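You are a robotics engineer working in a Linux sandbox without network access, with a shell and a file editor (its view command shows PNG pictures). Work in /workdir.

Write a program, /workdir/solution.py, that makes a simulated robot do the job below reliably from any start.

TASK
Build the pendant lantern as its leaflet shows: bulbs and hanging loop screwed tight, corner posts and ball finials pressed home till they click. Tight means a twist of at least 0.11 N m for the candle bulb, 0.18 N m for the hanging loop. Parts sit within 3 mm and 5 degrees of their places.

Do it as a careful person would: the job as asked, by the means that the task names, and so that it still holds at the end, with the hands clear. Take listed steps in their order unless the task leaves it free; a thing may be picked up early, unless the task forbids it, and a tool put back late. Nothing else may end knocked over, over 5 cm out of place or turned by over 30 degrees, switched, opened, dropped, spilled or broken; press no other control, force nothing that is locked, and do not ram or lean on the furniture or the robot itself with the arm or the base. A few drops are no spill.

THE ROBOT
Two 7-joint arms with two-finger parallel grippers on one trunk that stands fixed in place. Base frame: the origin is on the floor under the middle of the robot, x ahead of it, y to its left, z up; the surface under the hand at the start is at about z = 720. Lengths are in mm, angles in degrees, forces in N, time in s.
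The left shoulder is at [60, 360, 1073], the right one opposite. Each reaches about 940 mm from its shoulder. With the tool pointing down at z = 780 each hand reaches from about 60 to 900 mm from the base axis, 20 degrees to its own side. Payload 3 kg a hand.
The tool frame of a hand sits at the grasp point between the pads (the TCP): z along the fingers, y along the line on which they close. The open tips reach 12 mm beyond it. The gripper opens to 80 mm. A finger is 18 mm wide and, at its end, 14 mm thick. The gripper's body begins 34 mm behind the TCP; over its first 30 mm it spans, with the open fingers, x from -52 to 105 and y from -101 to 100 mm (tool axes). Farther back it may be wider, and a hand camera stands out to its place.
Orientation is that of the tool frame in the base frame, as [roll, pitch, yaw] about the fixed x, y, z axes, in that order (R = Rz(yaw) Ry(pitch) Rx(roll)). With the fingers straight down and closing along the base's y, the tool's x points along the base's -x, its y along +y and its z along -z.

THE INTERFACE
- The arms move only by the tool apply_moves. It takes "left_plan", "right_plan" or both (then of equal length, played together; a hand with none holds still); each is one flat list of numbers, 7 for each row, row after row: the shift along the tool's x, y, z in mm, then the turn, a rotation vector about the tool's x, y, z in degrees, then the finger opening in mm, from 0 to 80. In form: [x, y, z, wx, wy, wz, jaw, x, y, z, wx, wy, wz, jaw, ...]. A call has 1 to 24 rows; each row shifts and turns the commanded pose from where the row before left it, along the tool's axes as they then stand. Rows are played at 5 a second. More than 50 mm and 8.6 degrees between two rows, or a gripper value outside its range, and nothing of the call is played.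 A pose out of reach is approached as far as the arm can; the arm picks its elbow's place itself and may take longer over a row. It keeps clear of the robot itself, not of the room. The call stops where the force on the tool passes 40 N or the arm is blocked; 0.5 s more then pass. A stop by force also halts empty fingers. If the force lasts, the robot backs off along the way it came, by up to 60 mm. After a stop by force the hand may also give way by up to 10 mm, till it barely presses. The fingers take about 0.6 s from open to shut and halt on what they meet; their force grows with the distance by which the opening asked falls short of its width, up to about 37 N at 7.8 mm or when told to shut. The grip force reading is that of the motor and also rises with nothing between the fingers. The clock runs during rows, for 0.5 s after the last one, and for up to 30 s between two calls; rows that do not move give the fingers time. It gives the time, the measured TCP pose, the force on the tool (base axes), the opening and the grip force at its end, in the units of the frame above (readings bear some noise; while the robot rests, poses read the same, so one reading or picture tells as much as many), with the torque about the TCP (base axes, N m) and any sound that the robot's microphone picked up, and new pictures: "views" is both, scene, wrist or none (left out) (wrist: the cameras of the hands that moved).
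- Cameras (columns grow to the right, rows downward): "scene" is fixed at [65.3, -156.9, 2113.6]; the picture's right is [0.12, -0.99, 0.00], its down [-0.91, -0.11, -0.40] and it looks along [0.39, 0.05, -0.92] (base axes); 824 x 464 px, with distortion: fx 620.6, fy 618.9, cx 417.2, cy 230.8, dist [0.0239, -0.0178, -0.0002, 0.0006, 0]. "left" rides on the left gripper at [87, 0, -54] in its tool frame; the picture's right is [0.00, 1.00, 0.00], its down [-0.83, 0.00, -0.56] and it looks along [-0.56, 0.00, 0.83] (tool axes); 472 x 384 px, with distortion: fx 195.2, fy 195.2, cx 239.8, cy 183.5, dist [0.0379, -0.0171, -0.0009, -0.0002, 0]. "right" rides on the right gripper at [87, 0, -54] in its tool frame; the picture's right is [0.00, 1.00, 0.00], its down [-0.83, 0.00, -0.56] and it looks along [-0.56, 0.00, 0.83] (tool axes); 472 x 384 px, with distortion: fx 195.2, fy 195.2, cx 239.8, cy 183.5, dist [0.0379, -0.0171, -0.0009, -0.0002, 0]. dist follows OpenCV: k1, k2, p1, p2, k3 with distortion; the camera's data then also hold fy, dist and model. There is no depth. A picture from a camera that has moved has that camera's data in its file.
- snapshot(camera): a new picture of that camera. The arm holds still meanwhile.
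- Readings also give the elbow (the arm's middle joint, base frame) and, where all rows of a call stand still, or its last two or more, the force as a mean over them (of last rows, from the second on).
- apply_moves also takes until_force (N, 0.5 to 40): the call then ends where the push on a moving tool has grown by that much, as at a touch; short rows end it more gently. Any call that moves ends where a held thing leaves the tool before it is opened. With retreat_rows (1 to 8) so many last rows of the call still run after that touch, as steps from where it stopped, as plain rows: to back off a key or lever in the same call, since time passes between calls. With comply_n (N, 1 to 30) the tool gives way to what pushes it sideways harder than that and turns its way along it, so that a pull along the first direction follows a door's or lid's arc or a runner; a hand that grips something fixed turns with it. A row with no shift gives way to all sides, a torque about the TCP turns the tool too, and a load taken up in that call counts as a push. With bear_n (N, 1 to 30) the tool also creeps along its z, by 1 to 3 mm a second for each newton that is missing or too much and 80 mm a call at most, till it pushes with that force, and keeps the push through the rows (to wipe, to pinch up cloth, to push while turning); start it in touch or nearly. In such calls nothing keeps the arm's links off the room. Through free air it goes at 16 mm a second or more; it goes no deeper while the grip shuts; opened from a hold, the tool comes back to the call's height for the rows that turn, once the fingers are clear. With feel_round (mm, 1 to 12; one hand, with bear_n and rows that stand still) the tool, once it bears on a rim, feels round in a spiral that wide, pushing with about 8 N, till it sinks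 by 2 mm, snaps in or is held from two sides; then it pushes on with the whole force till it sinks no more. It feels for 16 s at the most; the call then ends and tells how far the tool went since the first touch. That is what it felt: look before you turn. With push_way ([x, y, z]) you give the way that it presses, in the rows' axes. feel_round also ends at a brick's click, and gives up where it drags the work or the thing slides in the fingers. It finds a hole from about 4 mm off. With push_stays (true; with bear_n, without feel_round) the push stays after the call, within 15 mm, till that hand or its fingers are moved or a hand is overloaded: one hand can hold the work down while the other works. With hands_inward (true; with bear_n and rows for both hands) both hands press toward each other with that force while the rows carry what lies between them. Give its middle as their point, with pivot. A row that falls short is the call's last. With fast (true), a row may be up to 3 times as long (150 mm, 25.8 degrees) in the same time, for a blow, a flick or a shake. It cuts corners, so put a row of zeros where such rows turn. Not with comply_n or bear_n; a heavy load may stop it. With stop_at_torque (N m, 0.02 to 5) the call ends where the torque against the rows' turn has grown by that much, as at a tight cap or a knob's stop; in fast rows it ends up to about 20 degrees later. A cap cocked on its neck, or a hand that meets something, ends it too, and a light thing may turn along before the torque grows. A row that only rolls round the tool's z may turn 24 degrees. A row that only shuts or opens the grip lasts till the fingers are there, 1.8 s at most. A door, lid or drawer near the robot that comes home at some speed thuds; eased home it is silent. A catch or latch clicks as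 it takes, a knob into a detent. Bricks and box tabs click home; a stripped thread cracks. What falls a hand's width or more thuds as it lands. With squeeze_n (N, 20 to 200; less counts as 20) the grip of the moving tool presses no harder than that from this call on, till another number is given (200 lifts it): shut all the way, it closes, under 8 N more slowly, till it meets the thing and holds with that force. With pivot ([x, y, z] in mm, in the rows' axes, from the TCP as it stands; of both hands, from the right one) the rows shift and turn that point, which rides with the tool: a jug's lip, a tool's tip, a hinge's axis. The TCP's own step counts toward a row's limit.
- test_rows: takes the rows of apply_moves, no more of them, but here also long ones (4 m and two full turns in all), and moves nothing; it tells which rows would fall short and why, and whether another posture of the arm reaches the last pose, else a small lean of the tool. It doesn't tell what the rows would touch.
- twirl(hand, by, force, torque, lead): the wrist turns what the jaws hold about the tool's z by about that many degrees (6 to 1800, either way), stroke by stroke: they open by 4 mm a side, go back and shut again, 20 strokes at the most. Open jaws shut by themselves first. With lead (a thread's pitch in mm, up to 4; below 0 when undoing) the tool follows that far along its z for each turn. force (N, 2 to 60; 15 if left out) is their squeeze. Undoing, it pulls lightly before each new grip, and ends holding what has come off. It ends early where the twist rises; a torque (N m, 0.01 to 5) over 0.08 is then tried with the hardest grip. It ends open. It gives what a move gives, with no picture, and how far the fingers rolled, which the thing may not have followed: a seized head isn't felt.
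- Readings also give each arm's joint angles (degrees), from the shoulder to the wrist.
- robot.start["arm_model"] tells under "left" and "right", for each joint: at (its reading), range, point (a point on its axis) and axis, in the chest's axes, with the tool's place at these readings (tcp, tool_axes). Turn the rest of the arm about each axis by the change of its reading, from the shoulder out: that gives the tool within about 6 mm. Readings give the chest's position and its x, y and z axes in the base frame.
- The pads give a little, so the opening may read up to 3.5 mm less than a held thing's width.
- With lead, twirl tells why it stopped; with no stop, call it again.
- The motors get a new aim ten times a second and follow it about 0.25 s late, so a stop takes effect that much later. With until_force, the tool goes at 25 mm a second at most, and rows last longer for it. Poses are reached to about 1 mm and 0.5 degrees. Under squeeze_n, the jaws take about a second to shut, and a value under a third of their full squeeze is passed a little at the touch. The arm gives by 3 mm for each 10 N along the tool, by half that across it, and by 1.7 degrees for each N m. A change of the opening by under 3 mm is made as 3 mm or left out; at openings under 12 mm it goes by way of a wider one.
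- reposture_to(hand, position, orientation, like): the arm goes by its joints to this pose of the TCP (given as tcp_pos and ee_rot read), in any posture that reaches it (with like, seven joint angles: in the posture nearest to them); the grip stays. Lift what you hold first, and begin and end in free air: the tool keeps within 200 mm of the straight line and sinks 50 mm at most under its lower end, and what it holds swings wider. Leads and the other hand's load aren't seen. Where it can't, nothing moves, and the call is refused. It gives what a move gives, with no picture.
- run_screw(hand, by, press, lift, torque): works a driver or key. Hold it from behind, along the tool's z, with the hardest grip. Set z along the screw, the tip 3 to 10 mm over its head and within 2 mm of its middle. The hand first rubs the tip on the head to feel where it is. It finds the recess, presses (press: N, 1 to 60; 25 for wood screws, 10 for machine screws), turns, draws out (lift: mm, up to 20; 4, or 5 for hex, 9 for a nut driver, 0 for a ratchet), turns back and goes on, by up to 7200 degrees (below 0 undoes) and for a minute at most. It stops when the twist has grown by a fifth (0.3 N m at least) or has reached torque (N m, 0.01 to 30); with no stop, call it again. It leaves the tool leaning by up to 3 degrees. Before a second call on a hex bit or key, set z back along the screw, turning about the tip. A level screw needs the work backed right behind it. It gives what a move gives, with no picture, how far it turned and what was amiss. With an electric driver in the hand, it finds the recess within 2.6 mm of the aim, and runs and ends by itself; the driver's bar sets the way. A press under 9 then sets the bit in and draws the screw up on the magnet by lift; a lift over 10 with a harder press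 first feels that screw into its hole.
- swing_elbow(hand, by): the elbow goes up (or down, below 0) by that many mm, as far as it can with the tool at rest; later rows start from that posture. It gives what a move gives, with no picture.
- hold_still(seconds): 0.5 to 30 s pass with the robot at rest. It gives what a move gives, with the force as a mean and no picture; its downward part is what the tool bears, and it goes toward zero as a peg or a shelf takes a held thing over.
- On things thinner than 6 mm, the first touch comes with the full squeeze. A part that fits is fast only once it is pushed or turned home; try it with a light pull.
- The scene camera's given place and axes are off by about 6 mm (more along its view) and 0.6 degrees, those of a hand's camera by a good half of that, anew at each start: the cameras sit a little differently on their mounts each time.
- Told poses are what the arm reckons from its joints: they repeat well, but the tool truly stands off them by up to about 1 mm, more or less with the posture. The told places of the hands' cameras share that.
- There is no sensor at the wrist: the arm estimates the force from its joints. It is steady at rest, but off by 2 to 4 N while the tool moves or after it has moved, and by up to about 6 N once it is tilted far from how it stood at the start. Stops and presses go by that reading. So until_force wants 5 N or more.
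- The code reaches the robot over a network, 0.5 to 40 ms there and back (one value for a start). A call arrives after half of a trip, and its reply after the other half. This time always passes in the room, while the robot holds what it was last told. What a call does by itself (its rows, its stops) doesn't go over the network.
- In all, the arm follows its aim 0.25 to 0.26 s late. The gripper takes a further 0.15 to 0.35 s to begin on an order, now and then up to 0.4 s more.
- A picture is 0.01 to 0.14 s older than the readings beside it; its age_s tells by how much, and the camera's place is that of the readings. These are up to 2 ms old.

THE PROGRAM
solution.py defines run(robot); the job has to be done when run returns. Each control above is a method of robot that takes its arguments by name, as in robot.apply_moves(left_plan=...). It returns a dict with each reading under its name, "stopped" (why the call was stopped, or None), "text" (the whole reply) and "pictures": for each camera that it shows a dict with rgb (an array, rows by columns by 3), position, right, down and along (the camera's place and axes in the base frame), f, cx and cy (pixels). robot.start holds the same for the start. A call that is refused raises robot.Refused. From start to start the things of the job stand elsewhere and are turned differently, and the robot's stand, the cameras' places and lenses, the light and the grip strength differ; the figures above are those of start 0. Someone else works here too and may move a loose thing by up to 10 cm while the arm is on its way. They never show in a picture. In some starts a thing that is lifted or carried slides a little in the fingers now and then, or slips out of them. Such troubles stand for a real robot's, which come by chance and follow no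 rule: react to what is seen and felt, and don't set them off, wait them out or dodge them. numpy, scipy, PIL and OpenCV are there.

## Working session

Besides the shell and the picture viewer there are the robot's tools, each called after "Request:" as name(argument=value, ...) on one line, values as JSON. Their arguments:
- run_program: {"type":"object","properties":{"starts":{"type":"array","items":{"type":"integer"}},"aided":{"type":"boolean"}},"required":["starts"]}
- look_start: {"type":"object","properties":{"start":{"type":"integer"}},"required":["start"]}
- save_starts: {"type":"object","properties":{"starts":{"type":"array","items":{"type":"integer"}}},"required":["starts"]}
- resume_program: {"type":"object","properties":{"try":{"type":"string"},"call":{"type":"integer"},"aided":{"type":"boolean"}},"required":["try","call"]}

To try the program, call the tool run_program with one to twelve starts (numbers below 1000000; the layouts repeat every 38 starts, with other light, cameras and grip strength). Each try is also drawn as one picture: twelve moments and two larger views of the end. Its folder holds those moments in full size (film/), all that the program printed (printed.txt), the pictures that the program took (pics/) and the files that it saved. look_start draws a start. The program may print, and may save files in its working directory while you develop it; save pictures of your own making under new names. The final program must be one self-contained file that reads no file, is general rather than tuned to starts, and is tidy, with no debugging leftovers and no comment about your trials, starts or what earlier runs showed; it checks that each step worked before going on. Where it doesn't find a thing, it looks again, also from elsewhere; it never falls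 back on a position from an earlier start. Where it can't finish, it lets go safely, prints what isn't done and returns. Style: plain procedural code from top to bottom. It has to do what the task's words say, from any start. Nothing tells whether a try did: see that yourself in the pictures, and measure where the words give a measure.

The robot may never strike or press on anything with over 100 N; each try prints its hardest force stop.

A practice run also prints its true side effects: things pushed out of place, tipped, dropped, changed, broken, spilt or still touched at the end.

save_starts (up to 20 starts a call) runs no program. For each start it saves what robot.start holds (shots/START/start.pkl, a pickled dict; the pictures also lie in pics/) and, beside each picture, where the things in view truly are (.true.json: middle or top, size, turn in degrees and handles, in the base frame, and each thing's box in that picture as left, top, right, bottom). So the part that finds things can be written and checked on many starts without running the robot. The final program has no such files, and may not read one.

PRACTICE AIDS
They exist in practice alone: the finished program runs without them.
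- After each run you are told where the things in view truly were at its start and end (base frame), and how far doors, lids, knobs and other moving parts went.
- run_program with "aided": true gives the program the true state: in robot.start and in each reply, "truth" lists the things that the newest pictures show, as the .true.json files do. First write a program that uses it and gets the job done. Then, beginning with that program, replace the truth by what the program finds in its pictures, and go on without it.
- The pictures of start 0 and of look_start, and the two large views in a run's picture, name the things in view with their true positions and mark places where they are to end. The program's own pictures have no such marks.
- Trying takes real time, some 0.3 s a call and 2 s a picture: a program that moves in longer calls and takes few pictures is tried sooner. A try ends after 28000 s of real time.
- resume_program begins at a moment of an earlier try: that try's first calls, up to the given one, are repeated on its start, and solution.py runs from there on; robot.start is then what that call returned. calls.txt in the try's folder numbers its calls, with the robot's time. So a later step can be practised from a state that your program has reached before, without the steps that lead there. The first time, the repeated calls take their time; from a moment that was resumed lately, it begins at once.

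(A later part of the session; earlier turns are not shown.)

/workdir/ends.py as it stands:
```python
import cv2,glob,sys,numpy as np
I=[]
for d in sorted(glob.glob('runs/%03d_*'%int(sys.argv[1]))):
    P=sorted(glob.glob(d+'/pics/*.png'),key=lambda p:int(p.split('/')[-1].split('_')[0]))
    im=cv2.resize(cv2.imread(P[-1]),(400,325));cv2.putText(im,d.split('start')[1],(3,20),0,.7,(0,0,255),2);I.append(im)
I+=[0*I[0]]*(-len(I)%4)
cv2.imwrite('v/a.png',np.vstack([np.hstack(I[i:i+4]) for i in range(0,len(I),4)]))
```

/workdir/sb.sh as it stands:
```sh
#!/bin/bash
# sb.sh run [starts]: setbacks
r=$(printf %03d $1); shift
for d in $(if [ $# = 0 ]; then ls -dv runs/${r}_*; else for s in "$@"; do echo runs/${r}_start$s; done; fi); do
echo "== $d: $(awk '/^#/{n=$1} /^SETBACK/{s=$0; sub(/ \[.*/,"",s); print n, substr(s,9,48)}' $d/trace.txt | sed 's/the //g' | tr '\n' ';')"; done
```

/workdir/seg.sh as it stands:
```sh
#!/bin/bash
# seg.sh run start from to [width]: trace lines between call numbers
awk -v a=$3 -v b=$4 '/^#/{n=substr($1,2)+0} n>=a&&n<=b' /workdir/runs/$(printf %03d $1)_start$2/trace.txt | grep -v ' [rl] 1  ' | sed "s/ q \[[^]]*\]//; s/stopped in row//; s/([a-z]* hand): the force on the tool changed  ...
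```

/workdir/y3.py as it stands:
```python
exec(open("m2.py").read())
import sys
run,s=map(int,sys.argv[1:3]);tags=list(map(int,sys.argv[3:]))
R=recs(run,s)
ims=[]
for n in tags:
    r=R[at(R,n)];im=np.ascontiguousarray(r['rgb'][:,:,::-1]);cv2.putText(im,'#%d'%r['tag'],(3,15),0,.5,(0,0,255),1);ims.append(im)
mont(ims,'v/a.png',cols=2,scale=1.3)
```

```bash
cd /workdir; python3 ends.py 54; ./sb.sh 54 235 231 240 230 236; n=$(awk '/^#/{n=substr($1,2)+0} /^SETBACK the bulb has left/{print n; exit}' runs/054_start235/trace.txt); p=$(awk -v N=$n '/^#/{n=substr($1,2)+0} /^PLAN/&&n<N{p=n} END{print p}' runs/054_start235/trace.txt); echo $p $n; ./seg.sh 54 235 $p $n 210
```

```text
== runs/054_start235: #98 a cup is no longer where it was;#357 bulb has left its thread;#540 no bulb is within reach;#596 no bulb is within reach;#652 no bulb is within reach;#709 no bulb is within reach;#765 no bulb is within reach;#822 no bulb is within reach;#877 no bulb is within reach;
== runs/054_start231: #76 it took a push to get at a bulb;#125 it took a push to get at a bulb;#764 a finial is no longer where it was;
== runs/054_start240: #423 bulb does not go onto its place;#670 post slipped out of fingers;
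== runs/054_start230: #171 cup slipped out of fingers;#642 roof slipped out of fingers;#753 a collar is no longer where it was;#838 there is no clear way for right hand;
== runs/054_start236: #706 there is no clear way for right hand;
310 357
#310 t580 r 6 [660.5 -230.1 780.9] [-59.7 15. 0.1] F [1.9 0. -2.3] w 46.7 0.1 
CHECKPOINT 310 bulb
PLAN bulb right [663.1 -342.9 730.9] tilt 84.0 dir -145 yaw -54.9 pick [35.1 -9. -0.] to [716.3 -81.1 802.5] [-76.8 75. -0.]
#311 t594 r 24 [630.2 -367.9 780.5] [35.2 -9.3 -0.1] F [-0.8 -1.3 0.3] w 46.7 0.0 
#313 look 70
 fit bulb look_again moved [-2.3 -1.8 0.] [-0.9 -0.2 -0.] agree 0.65 
 fit bulb look_again moved [0.4 0.3 0.] [12.4 0.4 0.] agree 0.70 
#314 t596 r 4 jaw [630.2 -367.8 780.5] [35.2 -9.3 -0.1] F [-0.7 -1.3 0.2] w 46.7 0.1 
#316 t599 r 8 uf10.0} [627.2 -369.5 735.3] [35.2 -8.3 -0.3] F [0.3 1.2 0.2] w 46.7 0.1 
#317 t601 r 4 jaw [627.2 -369.4 735.2] [35.2 -8.3 -0.3] F [0.3 1.1 0.3] w 29.9 28.6 
#318 t608 r 7 [626.8 -369.9 779.8] [35.2 -8.3 -0.2] F [0.9 0.9 -1.6] w 29.9 28.1 
#320 look 71
#321 t615 r 24 [703.4 -70.6 876.8] [-23.9 35.6 -0.] F [0.5 -1.4 0.5] w 29.9 28.2 
#322 t618 r 13 [744.5 -52.4 877.] [-76.7 75. -0.1] F [0.6 1.4 -0.1] w 29.9 28.1 
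#324 look 72
 fit bulb fitted moved [0.1 -0.1 0.8] [0.3 -0. -0.] agree 0.61 
 fit bulb fitted moved [-0. 0.1 0.3] [9.4 -0. -0.1] agree 0.54 
#325 t620 r 3 [716.8 -80.9 865.4] [-76.9 75.5 -0.2] F [0.7 3. -0.6] w 29.9 27.8 
#327 look 73
 fit base sight_lantern moved [1. -1.1 -0.1] [0. -0. -0.2] agree 0.99 
 SIGHT base 99 0.99
#328 t622 r 3 uf7.0} [717.6 -81.7 857.] [-76.9 75.5 -0.3] F [0.8 2.6 0.] w 29.9 27.7 
#330 look 74
 fit base sight_lantern moved [1. -0.9 -0.2] [0. -0. -0.2] agree 0.98 
 SIGHT base 115 0.98
#331 t624 r 1 uf7.0} [717.9 -82. 854.9] [-76.9 75.1 0.] F [1.3 3.1 0.] w 29.9 28.2 
 fit bulb fitted moved [0.1 -0.1 0.1] [0. -0. -0.] agree 0.52 
 fit bulb fitted moved [-0. 0.1 -0.9] [9.5 0. 0.] agree 0.51 
#332 t625 r 1 uf10.0} [717.8 -82.2 853.6] [-76.9 75.1 0.] F [1.2 3.4 0.3] w 29.9 27.9 
#333 t627 r 7 uf7.0} [717.1 -81.7 843.4] [-76.9 75.1 0.] F [2.2 3.6 -0.1] w 29.9 27.8 
 PECKS bulb 1 True
#334 t628 r 4 jaw [717.1 -81.7 843.4] [-76.9 75.1 0.] F [2.3 3.6 0.] w 47.8 0.1 
#335 t630 r 6 [717.3 -81.7 888.6] [-77. 75.1 0.] F [1.5 2. -0.7] w 47.8 0.1 
CHECKPOINT 335 screw
#336 t637 r 24 [716.7 -81.6 903.8] [-2.8 -0.1 -0.2] F [1.3 0.2 -0.9] w 47.8 0.0 
#337 t642 r 24 [716.9 -82. 903.6] [137.8 0.2 -0.1] F [0. -0.3 0.] w 47.8 0.0 
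#339 look 75
 fit base sight_lantern moved [1.2 -0.8 -0.2] [0. -0.1 -0.1] agree 0.93 
 SIGHT base 277 0.93
 fit bulb square_on moved [0.7 -0.2 -1.] [0. -0. -0.] agree 0.55 
 fit bulb square_on moved [0.7 -0.2 -1.] [0. -0. -0.] agree 0.55 
 fit bulb square_on moved [0.7 -0.2 -1.] [0. -0. -0.] agree 0.55 
 fit bulb square_on moved [0.7 -0.2 -1.] [-0. -0. -0.] agree 0.55 
 fit bulb square_on moved [0.7 -0.2 -1.] [-0. -0. -0.] agree 0.55 
 fit bulb square_on moved [0.7 -0.2 -1.] [-0. -0. -0.] agree 0.55 
 fit bulb square_on moved [0.7 -0.2 -1.] [-0. -0. -0.] agree 0.55 
 fit bulb square_on moved [0.7 -0.2 -1.] [-0. -0. -0.] agree 0.55 
 fit bulb square_on moved [0.7 -0.2 -1.] [-0. 0. -0.] agree 0.55 
 SQUARE bulb [0.7 -0.2] 0.55 -3.763553366013436e-11 -167.03785958799372 81.37032593820152
#340 t646 r 10 uf10.0} [718.5 -81.3 857.1] [137.8 0.3 0.] F [0.4 -0.1 -1.2] w 47.8 0.1 
#342 t655 r twirl {'by': 178.0, 'force': 15, 'lead': 2.5, 'torque': 0.22} [716.9 -83. 857.8] [-40.2 -0.1 0.] F [-0.3 -0.3 0.3] w 45.5 0.1 {'fingers rolled': 178.0, 'strokes': 2}
#343 t657 r 4 jaw [716.9 -83. 857.8] [-40.2 -0.1 0.] F [-0.3 -0.3 0.4] w 48.4 0.0 
#344 t662 r 24 [718.4 -81.7 855.5] [138. 0.1 -0.2] F [1.5 0.9 -0.3] w 48.4 0.1 
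#345 t671 r twirl {'by': 178.0, 'force': 15, 'lead': 2.5, 'torque': 0.22} [716.7 -82.4 855.7] [-40.1 0.1 0.2] F [1.9 0. -0.9] w 45.5 0.0 {'fingers rolled': 178.0, 'strokes': 2}
#346 t672 r 4 jaw [716.7 -82.4 855.7] [-40.1 0.1 0.2] F [1.9 -0.1 -1.] w 48.4 0.1 
#347 t678 r 24 [718.7 -82. 855.7] [138.3 0.2 0.] F [1. 0.6 -0.8] w 48.4 0.1 
#348 t687 r twirl {'by': 178.0, 'force': 15, 'lead': 2.5, 'torque': 0.22} [717.1 -82.7 856.1] [-39.7 -0.2 -0.1] F [1. 0.6 -1.5] w 45.5 0.1 {'fingers rolled': 178.0, 'strokes': 2}
#349 t688 r 4 jaw [717.1 -82.7 856.1] [-39.7 -0.2 -0.1] F [1.1 0.6 -1.4] w 48.7 0.0 
#350 t694 r 24 [718.5 -82.3 853.4] [137.7 -0.2 -0.] F [0.2 0.2 -0.8] w 48.7 0.0 
#351 t703 r twirl {'by': 178.0, 'force': 15, 'lead': 2.5, 'torque': 0.22} [717.2 -81.8 853.1] [-40.4 0.3 0.] F [0.4 -0.5 -0.7] w 45.8 0.1 {'heard': 'thud', 'fingers rolled': 178.0, 'strokes': 2}
#352 t704 r 4 jaw [717.3 -81.8 852.8] [-40.4 0.3 0.] F [0.3 -0.3 -1.3] w 49.0 0.0 
#353 t709 r 24 [716.9 -82. 853.1] [138.1 0.2 -0.] F [0.2 1. -1.] w 49.0 0.0 
#354 t713 r twirl {'by': 178.0, 'force': 15, 'lead': 2.5, 'torque': 0.22} [716.8 -81.9 853.] [138. 0.2 -0.] F [0.6 1.1 -1.] w 0.6 0.0 the jaws are shut, and hold nothing {'fingers rolled': 0.0, 'strokes': 0}
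#355 t715 r 4 jaw [716.9 -82. 853.] [138. 0.2 -0.] F [0.5 1.1 -1.] w 47.8 0.1 
#357 look 76
 fit base sight_lantern moved [1.4 -0.7 -0.2] [-0. -0.1 -0.1] agree 0.89 
 SIGHT base 254 0.89
 fit bulb square_on moved [3.1 2.6 -1.8] [-0. 0. 0.] agree 0.08 
 fit bulb square_on moved [3.1 2.6 -1.8] [-0. 0. 0.] agree 0.08 
 fit bulb square_on moved [3.1 2.6 -1.8] [0. 0. 0.] agree 0.08 
 fit bulb square_on moved [3.1 2.6 -1.8] [0. 0. 0.] agree 0.08 
 fit bulb square_on moved [3.1 2.6 -1.8] [0. 0. 0.] agree 0.08 
 fit bulb square_on moved [3.1 2.6 -1.8] [0. 0. 0.] agree 0.08 
 fit bulb square_on moved [3.1 2.6 -1.8] [0. 0. 0.] agree 0.08 
 fit bulb square_on moved [3.1 2.6 -1.8] [0. -0. 0.] agree 0.08 
 fit bulb square_on moved [3.1 2.6 -1.8] [0. -0. 0.] agree 0.08 
 SQUARE bulb [3.1 2.6] 0.08 7.22782912126476e-11 8.02357982874655 74.6199114964212
SETBACK the bulb has left its thread ['build', 'build_in', 'screw_tight']
```

View /workdir/v/a.png

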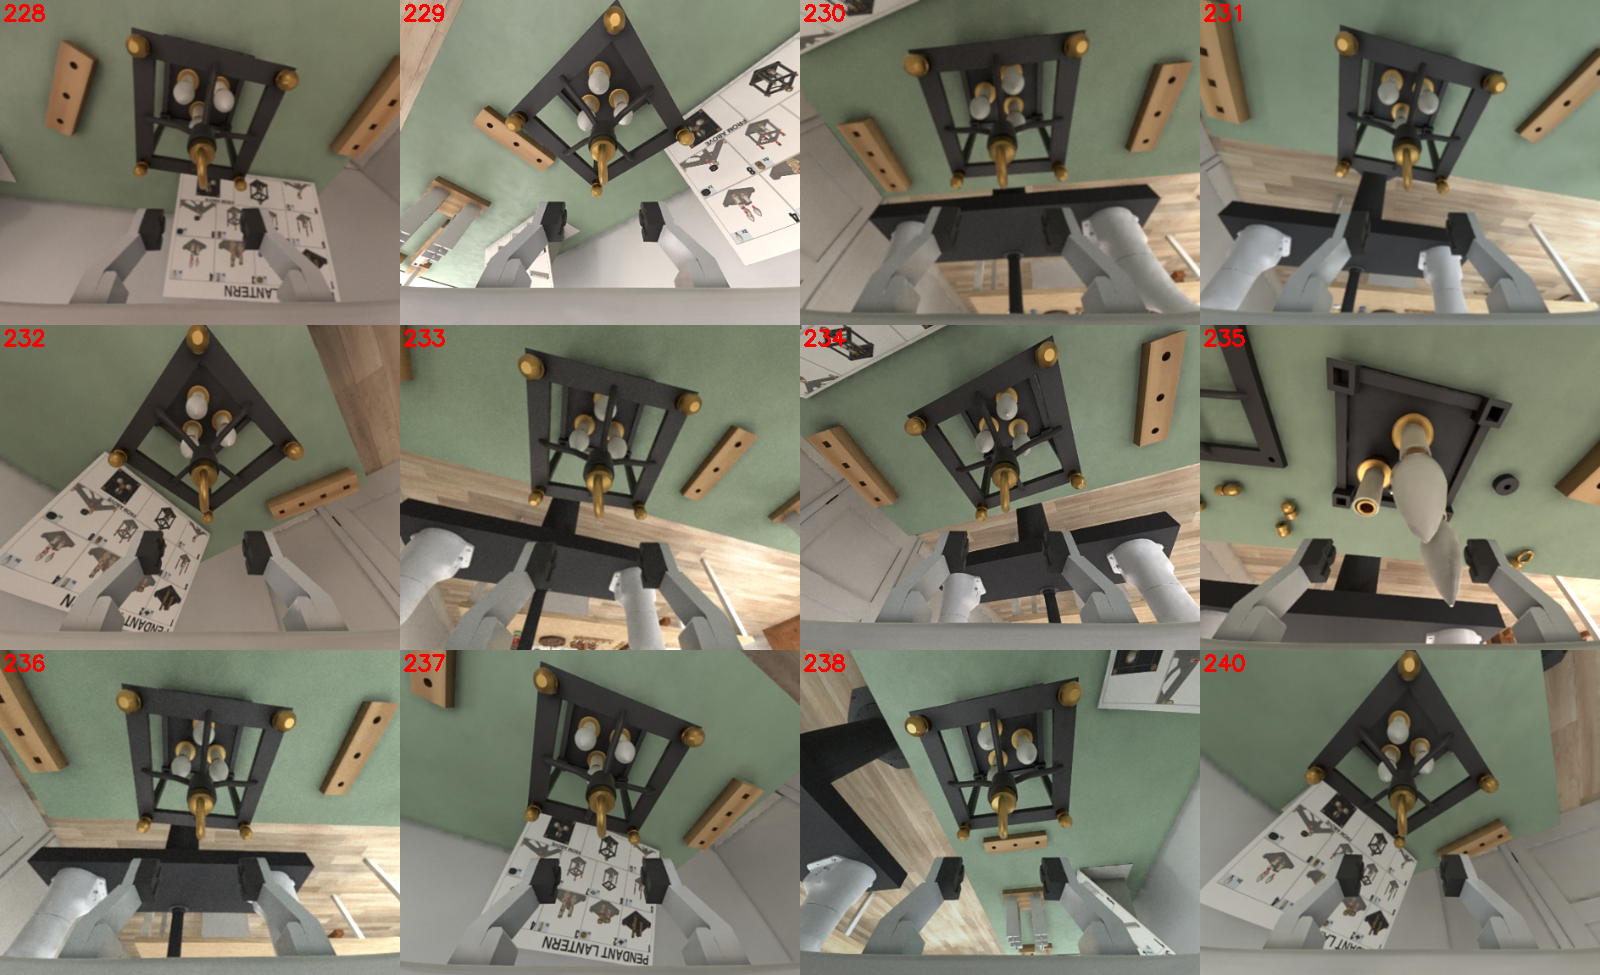

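```bash
cd /workdir && ls && wc -l src/* && python3 y3.py 54 235 313 324 339
```

```text
__pycache__
carries.py
dev0.py
devhook.py
devlib.py
devshapes.py
e1.py
e10.py
e11.py
e12.py
e13.py
e14.py
e15.py
e16.py
e2.py
e3.py
e4.py
e5.py
e6.py
e7.py
e8.py
e9.py
ed.py
ends.py
ends2.py
ev.sh
exp.py
exp13.py
extra.py
eyes13.pkl
f30.py
f31.py
f32.py
f33.py
f34.py
f35.py
f36.py
falls.py
final.py
final_039.py
final_043.py
final_050.py
lint.py
loops.py
m1.py
m2.py
m3.py
mk.sh
mkres.py
mont.py
o1.txt
o2.txt
pics
probe.py
runs
sb.sh
seg.sh
sheet.py
shots
show.py
skip.py
slips.py
slips2.py
solution.py
src
src_029
src_030
src_032b
src_036
src_038
src_039
src_043
src_048
src_049
src_050
src_053
src_054
start0
stats.py
stop1.py
stop2.py
t.py
tdet.py
tplan.py
tr.sh
v
why.py
x1.py
x2.py
x3.py
x4.py
x5.py
x6.py
x7.py
y1.py
y2.py
y3.py
y4.py
y5.py
y6.py
y7.py
    69 src/s1_basics.py
   114 src/s2_build.py
    71 src/s3_parts.py
   221 src/s4_vision.py
   204 src/s5_arm.py
   240 src/s6_room.py
   386 src/s7_find.py
   277 src/s8_plan.py
   637 src/s9_job.py
  2219 total
```

```bash
cd /workdir && cat src/s7_find*
```

```text
# ---------------------------------------------------------------- finding things

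KIT = {"base": 1, "roof": 1, "block": 1, "rack": 1, "post": 4, "bulb": 3, "sleeve": 3, "cup": 3, "loop": 1,
       "collar": 1, "finial": 4}
# The height of its foot and its tilt, for each part that can lie on its side.
LYING = {"bulb": (20.6, 97), "finial": (7.8, 86), "loop": (14.8, 103.6), "sleeve": (12, 90), "post": (6, 90)}
CELL = 2.0
EYE_LEEWAY = [4, 4, 4, 0.5, 0.5, 0.5]
ANY_WAY = [4, 4, 4, 12, 12, 12]  # the leeway of a thing that does not rest flat


def lies(pose):
    return bool(abs(pose[2, 2]) < 0.7)


def ways_to_rest(kind):
    """The poses in which a thing can rest on the table, its middle over the origin."""
    poses = [shift(z=LYING[kind][0]) @ turn(y=LYING[kind][1]) @ turn(z=90)] if kind in LYING else []
    poses += [np.eye(4)] if kind not in ("bulb", "post") else []
    return [shift(*-carry(pose, SHAPES[kind]["middle"])[:2], TABLE_Z) @ pose for pose in poses]


def askew(thing):
    """Whether a thing leans or lies on something, so that a grip on it can't be trusted for building."""
    kind, pose = thing["kind"], thing["pose"]
    if angle(pose[:3, 2], UP) < 8:
        return False
    rest = ways_to_rest(kind)[0]
    return (abs(angle(pose[:3, 2], UP) - angle(rest[:3, 2], UP)) > (18 if kind == "bulb" else 12)
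            or middle_of(kind, pose)[2] > middle_of(kind, rest)[2] + 3)


def body(kind):
    """A thing's largest solid."""
    return max(SHAPES[kind]["solids"], key=lambda solid: np.ptp(solid["corners"], axis=0).prod())


def core(kind):
    """Points spread through the inside of a thing, where it has its main colour."""
    form, dice = SHAPES[kind], np.random.default_rng(0)
    points = dice.uniform(form["corners"].min(0), form["corners"].max(0), (3000, 3))
    depths = [(points @ solid["planes"][:, :3].T + solid["planes"][:, 3]).max(1) for solid in form["solids"]
              if solid["colour"] == body(kind)["colour"]]
    return points[np.min(depths, axis=0) < -1][:150]


CORES = {kind: core(kind) for kind in KIT}


def table_grid(cell, z):
    x, y = np.meshgrid(np.arange(160, 1150, cell), np.arange(-850, 700, cell), indexing="ij")
    return np.dstack([x, y, np.full_like(x, z)])


def covered(view, shapes, grow, colour=None):
    return cv2.dilate(paint(view, shapes, colour), cv2.getStructuringElement(cv2.MORPH_ELLIPSE, (2 * grow + 1,) * 2))


def ballots(view, things):
    """For each pixel beside the hand: its colour shares, or a sixth share where a known thing shows."""
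    known = covered(view, posed(things), 2)[..., None]
    hand = covered(view, gripper_at(view["tool"], view["jaw"]), 8)[..., None]
    shares = np.dstack([view["colours"] * (1 - known), known]) * (1 - hand)
    return np.pad(shares[2:-2, 2:-2], ((2, 2), (2, 2), (0, 0)))


def likely_poses(kind, views, things):
    """Where the pictures show an unclaimed patch like this thing: groups of poses, the best place first."""
    if kind == "post":
        yield from ((1, [rack["pose"] @ shift(x, 0, RACK_FLOOR)]) for rack in every("rack") for x in RACK_SLOTS)
    form, papers, found = SHAPES[kind], [ballots(view, things) for view in views], []
    half = int(form["radius"] / CELL) + 8
    for rest in ways_to_rest(kind):
        grid = table_grid(CELL, carry(rest, body(kind)["corners"])[:, 2].mean())
        coarse = [project(view, cv2.resize(grid, None, fx=0.2, fy=0.2)).astype(np.float32) for view in views]
        votes = sum(sample(np.dstack([paper[..., body(kind)["colour"]], paper[..., GREEN], paper[..., :5].sum(2)]),
                           cv2.resize(pixels, grid.shape[1::-1])) for paper, pixels in zip(papers, coarse))
        own, green, count = cv2.split(votes)
        alike = np.clip((0.7 * own + 0.3 * count - 1.3 * green) / (count + 0.1), 0, 1)
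        taken = np.clip((count - 2 * green) / (count + 0.1), 0, 1)
        turns = range(0, 360, 10) if lies(rest) or len(form["solids"]) > 2 or form["radius"] > 60 else [0]
        scores = []
        for degrees in turns:
            inside = np.zeros((2 * half + 1,) * 2, np.uint8)
            for solid in form["solids"]:
                flat = carry(turn(z=degrees) @ rest, solid["corners"])[:, 1::-1] / CELL + half
                cv2.fillConvexPoly(inside, cv2.convexHull(np.round(16 * flat).astype(np.int32)), 1, shift=4)
            around = cv2.dilate(inside, cv2.getStructuringElement(cv2.MORPH_ELLIPSE, (9, 9))) - inside
            scores.append(cv2.filter2D(alike, -1, inside / inside.sum()) - cv2.filter2D(taken, -1, around / around.sum()))
        scores = np.array(scores)
        best = scores.max(0)
        for _ in range(8):
            row, column = np.unravel_index(best.argmax(), best.shape)
            here = scores[:, row, column]
            peaks = (here >= np.roll(here, 1)) & (here >= np.roll(here, -1)) & (here > 0.9 * here.max())
            ways = np.array(turns)[peaks]
            found.append((here.max(), [shift(*grid[row, column, :2]) @ turn(z=degrees) @ rest for degrees in ways]))
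            cv2.circle(best, (int(column), int(row)), half // 2, -1.0, -1)
    yield from sorted((pair for pair in found if pair[0] > 0.15), key=lambda pair: -pair[0])


def best_views(kind, pose, views, others, count):
    """The views that show a thing largest and most of it."""
    points = carry(pose, CORES[kind])
    shares = [in_sight(view, points, others).mean() for view in views]
    worth = [share ** 2 / np.linalg.norm(camera(view)[:3, 3] - points.mean(0)) for view, share in zip(views, shares)]
    return [views[i] for i in np.argsort(worth)[::-1][:count] if shares[i] > 0.3]


def fit_resting(kind, pose, views, others, off=5.0, count=3):
    """Fit a thing that rests somewhere, from a pose that may be so many mm off."""
    views = best_views(kind, pose, views, others, count)
    if not views:
        return pose, 0.0
    form = SHAPES[kind]
    spin = min(np.degrees(off / form["radius"]), 20)
    if lies(pose):
        leeway, axes = [off, off, 0.2, 0, 5 if kind == "bulb" else 0.5, spin], turn(z=heading(pose[:3, 2]))[:3, :3]
    else:
        tip = 1.0 if kind == "post" else 0
        leeway, axes = [off, off, 0, tip, tip, 3 if kind == "post" else spin], np.eye(3)
    nearest = min(np.linalg.norm(camera(view)[:3, 3] - carry(pose, form["middle"])) for view in views)
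    return fit(form, pose, views, leeway, others, np.clip(1.5 * off * views[0]["focal"][0] / nearest, 3, 12), axes)


def traces(kind, view, others):
    """For each pixel: above zero where it has this thing's colour for no other known reason, below zero on the table."""
    colour = body(kind)["colour"]
    own = view["colours"][..., colour] * (1 - covered(view, others, 2, colour))
    trace = (own - 2 * view["colours"][..., GREEN]) * (1 - covered(view, gripper_at(view["tool"], view["jaw"]), 8))
    return np.pad(trace[2:-2, 2:-2], 2)


def likeliest(kind, fits, views, others):
    """That of some (pose, agreement) pairs which best accounts for edges and traces; in doubt the first."""
    marks = [traces(kind, view, others) for view in views]
    covers = [sum((mark * paint(view, [(SHAPES[kind], pose)])).sum() for mark, view in zip(marks, views))
              for pose, _ in fits]
    merits = np.array([agree for _, agree in fits]) + np.array(covers) / max(np.abs(covers).max(), 50)
    merits[0] += 0.02
    return fits[merits.argmax()]


def fit_either_way(kind, pose, views, others, off=5.0, count=3):
    """Fit a resting thing and, if it lies, see whether it fits better with its ends swapped."""
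    views = best_views(kind, pose, views, others, count)
    pose, agree = fit_resting(kind, pose, views, others, off)
    if not lies(pose):
        return pose, agree
    pivot, axis = middle_of(kind, pose), UP
    if kind == "post":
        pivot, axis = carry(pose, body(kind)["corners"].mean(0)), pose[:3, 1]
    swapped = fit_resting(kind, nudged(pose, np.hstack([0, 0, 0, 180 * axis]), pivot), views, others, off)
    return likeliest(kind, [(pose, agree), swapped], views, others)


def missing(kind):
    return KIT[kind] - len(every(kind))


def locate(kind, views, guesses=(), count=3):
    """Add the missing things of this kind to the known ones, as far as the views show them."""
    wanted, others, found = missing(kind), posed(besides()), []
    tries = itertools.chain([(0.6, [pose]) for pose in guesses], likely_poses(kind, views, besides()))
    for score, poses in tries if wanted else []:
        pose, agree = max((fit_either_way(kind, pose, views, others, count=count) for pose in poses),
                          key=lambda pair: pair[1])
        taken = [thing["pose"] for thing in besides() if thing["kind"] == kind] + [pose for pose, _, _ in found]
        middle = middle_of(kind, pose)
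        new = all(np.linalg.norm(middle - middle_of(kind, at)) > 14 for at in taken)
        if new and agree > 0.5 and within_table(middle) > -10:
            found.append((pose, agree, score))
        if sum(agree > 0.65 for _, agree, _ in found) == wanted:
            break
    found.sort(key=lambda one: -one[1] - one[2])
    THINGS.extend({"kind": kind, "pose": pose, "seat": None} for pose, _, _ in found[:wanted])


def map_clutter(views):
    """Find the table's top, and what stands on it besides the kit."""
    cell, papers = 10.0, [ballots(view, besides()) for view in views]

    def votes(z):
        return sum(sample(paper, project(view, table_grid(cell, z))) for paper, view in zip(papers, views))

    def filled(shares):
        return (shares[..., GREEN] < 0.5) & (shares[..., :4].sum(2) >= shares[..., 5])

    def opened(mask, size):
        return cv2.morphologyEx(mask.astype(np.uint8), cv2.MORPH_OPEN, np.ones((size, size))) > 0

    grid, shares = table_grid(cell, TABLE_Z), votes(TABLE_Z + 4)
    table = cv2.boxPoints(cv2.minAreaRect(grid[opened(shares[..., GREEN] > 0.9, 5)][:, :2].astype(np.float32)))
    ROOM["edges"] = ConvexHull(table).equations
    wall = grid[..., 0] > np.sort(table[:, 0])[2] - 20
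    taken = opened(filled(shares) & (within_table(grid) > 15), 3)
    wooden = opened(taken & (shares[..., WOOD] > 0.4 * shares.sum(2)), 2)
    leaflets = taken & ~wall & (cv2.dilate(wooden.astype(np.uint8), np.ones((25, 25))) == 0)
    count = np.cumsum(taken, axis=0)
    depth = cell * (count - np.maximum.accumulate(np.where(taken, 0, count), axis=0))
    taken, points = taken | wall, []
    for height in np.arange(4, 290, cell):  # a leaflet leans back; the rest is as high as the views allow
        above = taken & np.where(leaflets, 1.65 * depth > height, filled(votes(TABLE_Z + height + cell)) | wall)
        points.append(grid[taken & (cv2.erode(above.astype(np.uint8), np.ones((3, 3))) == 0)] + height * UP)
        taken = above
    ROOM["clutter"] = np.vstack(points)


def scan(yaw=0):
    """Pictures of the whole table from above, the cameras looking toward yaw."""
    views = []
    for hand, lanes in zip(HANDS, ((-480, -300, -120), (380, 210, 40))):
        for number, y in enumerate(lanes):
            for x, lean in ((480, 25), (680, 15))[::(-1) ** number]:
                travel(hand, hand_pose((x, y, SURVEY_Z), yaw, lean))
                if ARMS[hand]["jaw"] < 80:
                    set_jaws(hand, 80)
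                views.append(look(hand))
    return views


def close_views(hand, place, yaws):
    """Close pictures of a place from as many of these sides as the arm has room for."""
    views = []
    for yaw in yaws:
        for distance, lean in itertools.product((190, 250, 310), (10, 0, 25)):
            tool = hand_pose((0, 0, 0), easy_yaw(hand, place) + yaw, lean)
            tool[:3, 3] = place - carry(tool @ EYES[hand], distance * UP)
            if strain(hand, [tool], [80], 0, obstacles(besides()))[0] < 6:
                ARMS[hand]["jaw"] = 80.0
                travel(hand, tool)
                views.append(look(hand))
                break
    return views


def nearest_hand(place):
    return min(HANDS, key=lambda hand: stretch(hand, place))


def calibrate(hand, views):
    """Find how a camera truly sits on its hand, by looking at one large part from all round."""
    thing = min((the("base"), the("roof")), key=lambda one: stretch(hand, one["pose"][:3, 3]))
    form, others, before = SHAPES[thing["kind"]], posed(besides(thing)), EYES[hand]
    close = close_views(hand, carry(thing["pose"], form["middle"]), (-120, -40, 40, 120))
    own = close + [view for view in views if view["hand"] == hand]
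    pose, _ = fit(form, thing["pose"], own, [6, 6, 0, 0, 0, 2], others, 12, eye_leeway=EYE_LEEWAY)
    if fit(form, pose, close or own, np.zeros(6), others, 2)[1] < 0.55:
        EYES[hand] = before
        raise Setback(f"the {thing['kind']} is no longer where it was")
    thing["pose"] = pose


def first_survey(views):
    """Find everything on the table, and calibrate both cameras."""
    THINGS.clear()
    locate("base", views, count=1)
    base = the("base")
    for hand, off in zip(HANDS, (5, 0)):
        base["pose"], _ = fit(SHAPES["base"], base["pose"], [view for view in views if view["hand"] == hand],
                              [off, off, 0, 0, 0, off], reach=8, eye_leeway=EYE_LEEWAY)
    for kind in KIT:
        locate(kind, views)
    map_clutter(views)
    for hand in reversed(HANDS):
        calibrate(hand, views)
    take_stock(views)
    parts = besides(*every("rack"), *every("block"))
    ROOM.update(home=the("base")["pose"], backdrops=[cv2.dilate(ballots(view, parts), np.ones((7, 7))) for view in views])


def move_base(pose):
    """Note where the base stands, and with it all that is built on it."""
    the("base")["pose"] = shift(*pose[:2, 3], TABLE_Z) @ turn(z=heading(pose[:3, 0]))
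    for thing in THINGS:
        if thing["seat"] is not None:
            thing["pose"] = the("base")["pose"] @ thing["seat"]


def take_stock(views):
    """Find anew where the base and all loose things are."""
    base = the("base")
    loose = [thing for thing in besides(base) if thing["seat"] is None]
    THINGS[:] = besides(*loose)
    built = besides(base)
    places = ([shift(*(poses[0][:2, 3] - base["pose"][:2, 3])) @ base["pose"] @ turn(z=degrees)
               for degrees in range(-40, 41, 10)] for _, poses in likely_poses("base", views, []))
    for poses in itertools.chain([[base["pose"]]], places):
        pose, agree = max((fit_resting("base", pose, views, [(SHAPES[one["kind"]], pose @ one["seat"]) for one in built], 7)
                           for pose in poses), key=lambda pair: pair[1])
        if agree > 0.55:
            move_base(pose)
            break
    else:
        raise Setback("the base is not to be seen")
    for kind in KIT:
        locate(kind, views, [thing["pose"] for thing in loose if thing["kind"] == kind and not askew(thing)])
    map_clutter(views)


# ---------------------------------------------------------------- finding a part that has strayed

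def clouds(kind, views):
    """The clouds of points that a scan shows newly in this thing's colour, the clearest first."""
    cell = 5.0
    marks = [np.minimum(traces(kind, view, posed(besides())), backdrop[..., body(kind)["colour"]] < 0.2)
             for view, backdrop in zip(views, ROOM["backdrops"])]
    grid = np.stack([table_grid(cell, TABLE_Z + height) for height in np.arange(5, 270, cell)])
    inside, votes = within_table(grid[0]) > 0, np.zeros(grid.shape[:3])
    for level, points in zip(votes, grid):
        for mark, view in zip(marks, views):
            coarse = project(view, cv2.resize(points, None, fx=0.5, fy=0.5)).astype(np.float32)
            level += sample(mark, cv2.resize(coarse, points.shape[1::-1])) * inside
    labels, count = ndimage.label(ndimage.binary_dilation(votes > 1.5))
    weights = ndimage.sum_labels(np.maximum(votes - 1.5, 0) ** 2, labels, np.arange(count) + 1)
    return [grid[(labels == label + 1) & (votes > max(1.5, 0.4 * votes[labels == label + 1].max()))]
            for label in np.argsort(-weights)[:7]]


def poses_over(kind, cloud, views):
    """Poses near a cloud in which a thing covers its traces in the views, each with how well it does."""
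    form, dice, count, tries = SHAPES[kind], np.random.default_rng(0), 24, 60
    marks, tree = [cv2.GaussianBlur(traces(kind, view, posed(besides())), (0, 0), 1) for view in views], cKDTree(cloud)
    places, turns = dice.choice(cloud, count), Rotation.from_quat(dice.normal(size=(count, 4)))
    for step in np.geomspace(1, 0.02, 30):
        noise = dice.normal(size=(tries, count, 6)) * step * np.linspace(0, 1, tries)[:, None, None]
        places = (places + 20 * noise[..., :3]).reshape(-1, 3)
        turns = Rotation.from_rotvec(noise[..., 3:].reshape(-1, 3)) * turns[np.tile(np.arange(count), tries)]
        points = places[:, None] + (CORES[kind] - form["middle"]) @ turns.as_matrix().transpose(0, 2, 1)
        scores = np.mean([sample(mark, project(view, points)).mean(1) for mark, view in zip(marks, views)], axis=0)
        outside, sunk = tree.query(places)[0] - 0.5 * form["radius"], TABLE_Z - points[..., 2].min(1)
        scores -= (np.maximum(outside, 0) + np.maximum(sunk, 0)) / 20
        best = scores.reshape(tries, count).argmax(0) * count + np.arange(count)
        places, turns, scores = places[best], turns[best], scores[best]
    return [(score, shift(*place) @ turn(*twist) @ shift(*-form["middle"]))
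            for score, place, twist in zip(scores, places, turns.as_rotvec(degrees=True))]


def buried(kind, pose):
    """Whether a pose would put a thing inside the wood of the rack or the block."""
    points = carry(pose, CORES[kind])
    return any((distance_to(form, at, points) < -2).mean() > 0.25 for form, at in posed(every("rack") + every("block")))


def identify(kind, cloud, views):
    """Add a thing that rests on or against others at a cloud, if close views show one there."""
    fits = [fit(SHAPES[kind], pose, views, ANY_WAY, posed(besides()), 4)
            for score, pose in poses_over(kind, cloud, views) if score > 0.1]
    fits = [(pose, agree) for pose, agree in fits if agree > 0.55 and not buried(kind, pose)]
    if fits:
        pose = likeliest(kind, fits, views, posed(besides()))[0]
        if lies(pose):
            step = {"post": 90, "roof": 90, "loop": 180}.get(kind, 1)
            pose = pose @ turn(z=step * round((heading(pose[2, :3]) - 90) / step))
        THINGS.append({"kind": kind, "pose": fit_either_way(kind, pose, views, posed(besides()), 8)[0], "seat": None})


def confirmed(thing):
    """Whether close pictures bear out a thing that was seen from afar."""
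    kind, middle = thing["kind"], middle_of(thing["kind"], thing["pose"])
    close = close_views(nearest_hand(middle), middle, (-90, 0, 90))
    return fit_either_way(kind, thing["pose"], close, posed(besides(thing)))[1] > 0.55


def drop_false_finds():
    """Forget parts that were seen beside other things on the table and that close pictures don't bear out."""
    doubtful = [thing for thing in THINGS if thing["seat"] is None and thing["kind"] in STEPS
                and distance_to(SHAPES[thing["kind"]], thing["pose"], ROOM["clutter"]).min() < 22]
    THINGS[:] = besides(*itertools.filterfalse(confirmed, doubtful))


def search(kind, views):
    """Look for missing things: closely where a scan shows their colour, and then all over from other sides."""
    for cloud in clouds(kind, views):
        if missing(kind):
            close = close_views(nearest_hand(cloud.mean(0)), cloud.mean(0), (-120, -40, 40, 120))
            if len(close) > 1:
                identify(kind, cloud, close)
    for yaw in (-70, 70):
        if missing(kind):
            known = len(THINGS)
            locate(kind, scan(yaw))
            THINGS[known:] = [thing for thing in THINGS[known:] if confirmed(thing)]
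    map_clutter(views)
```

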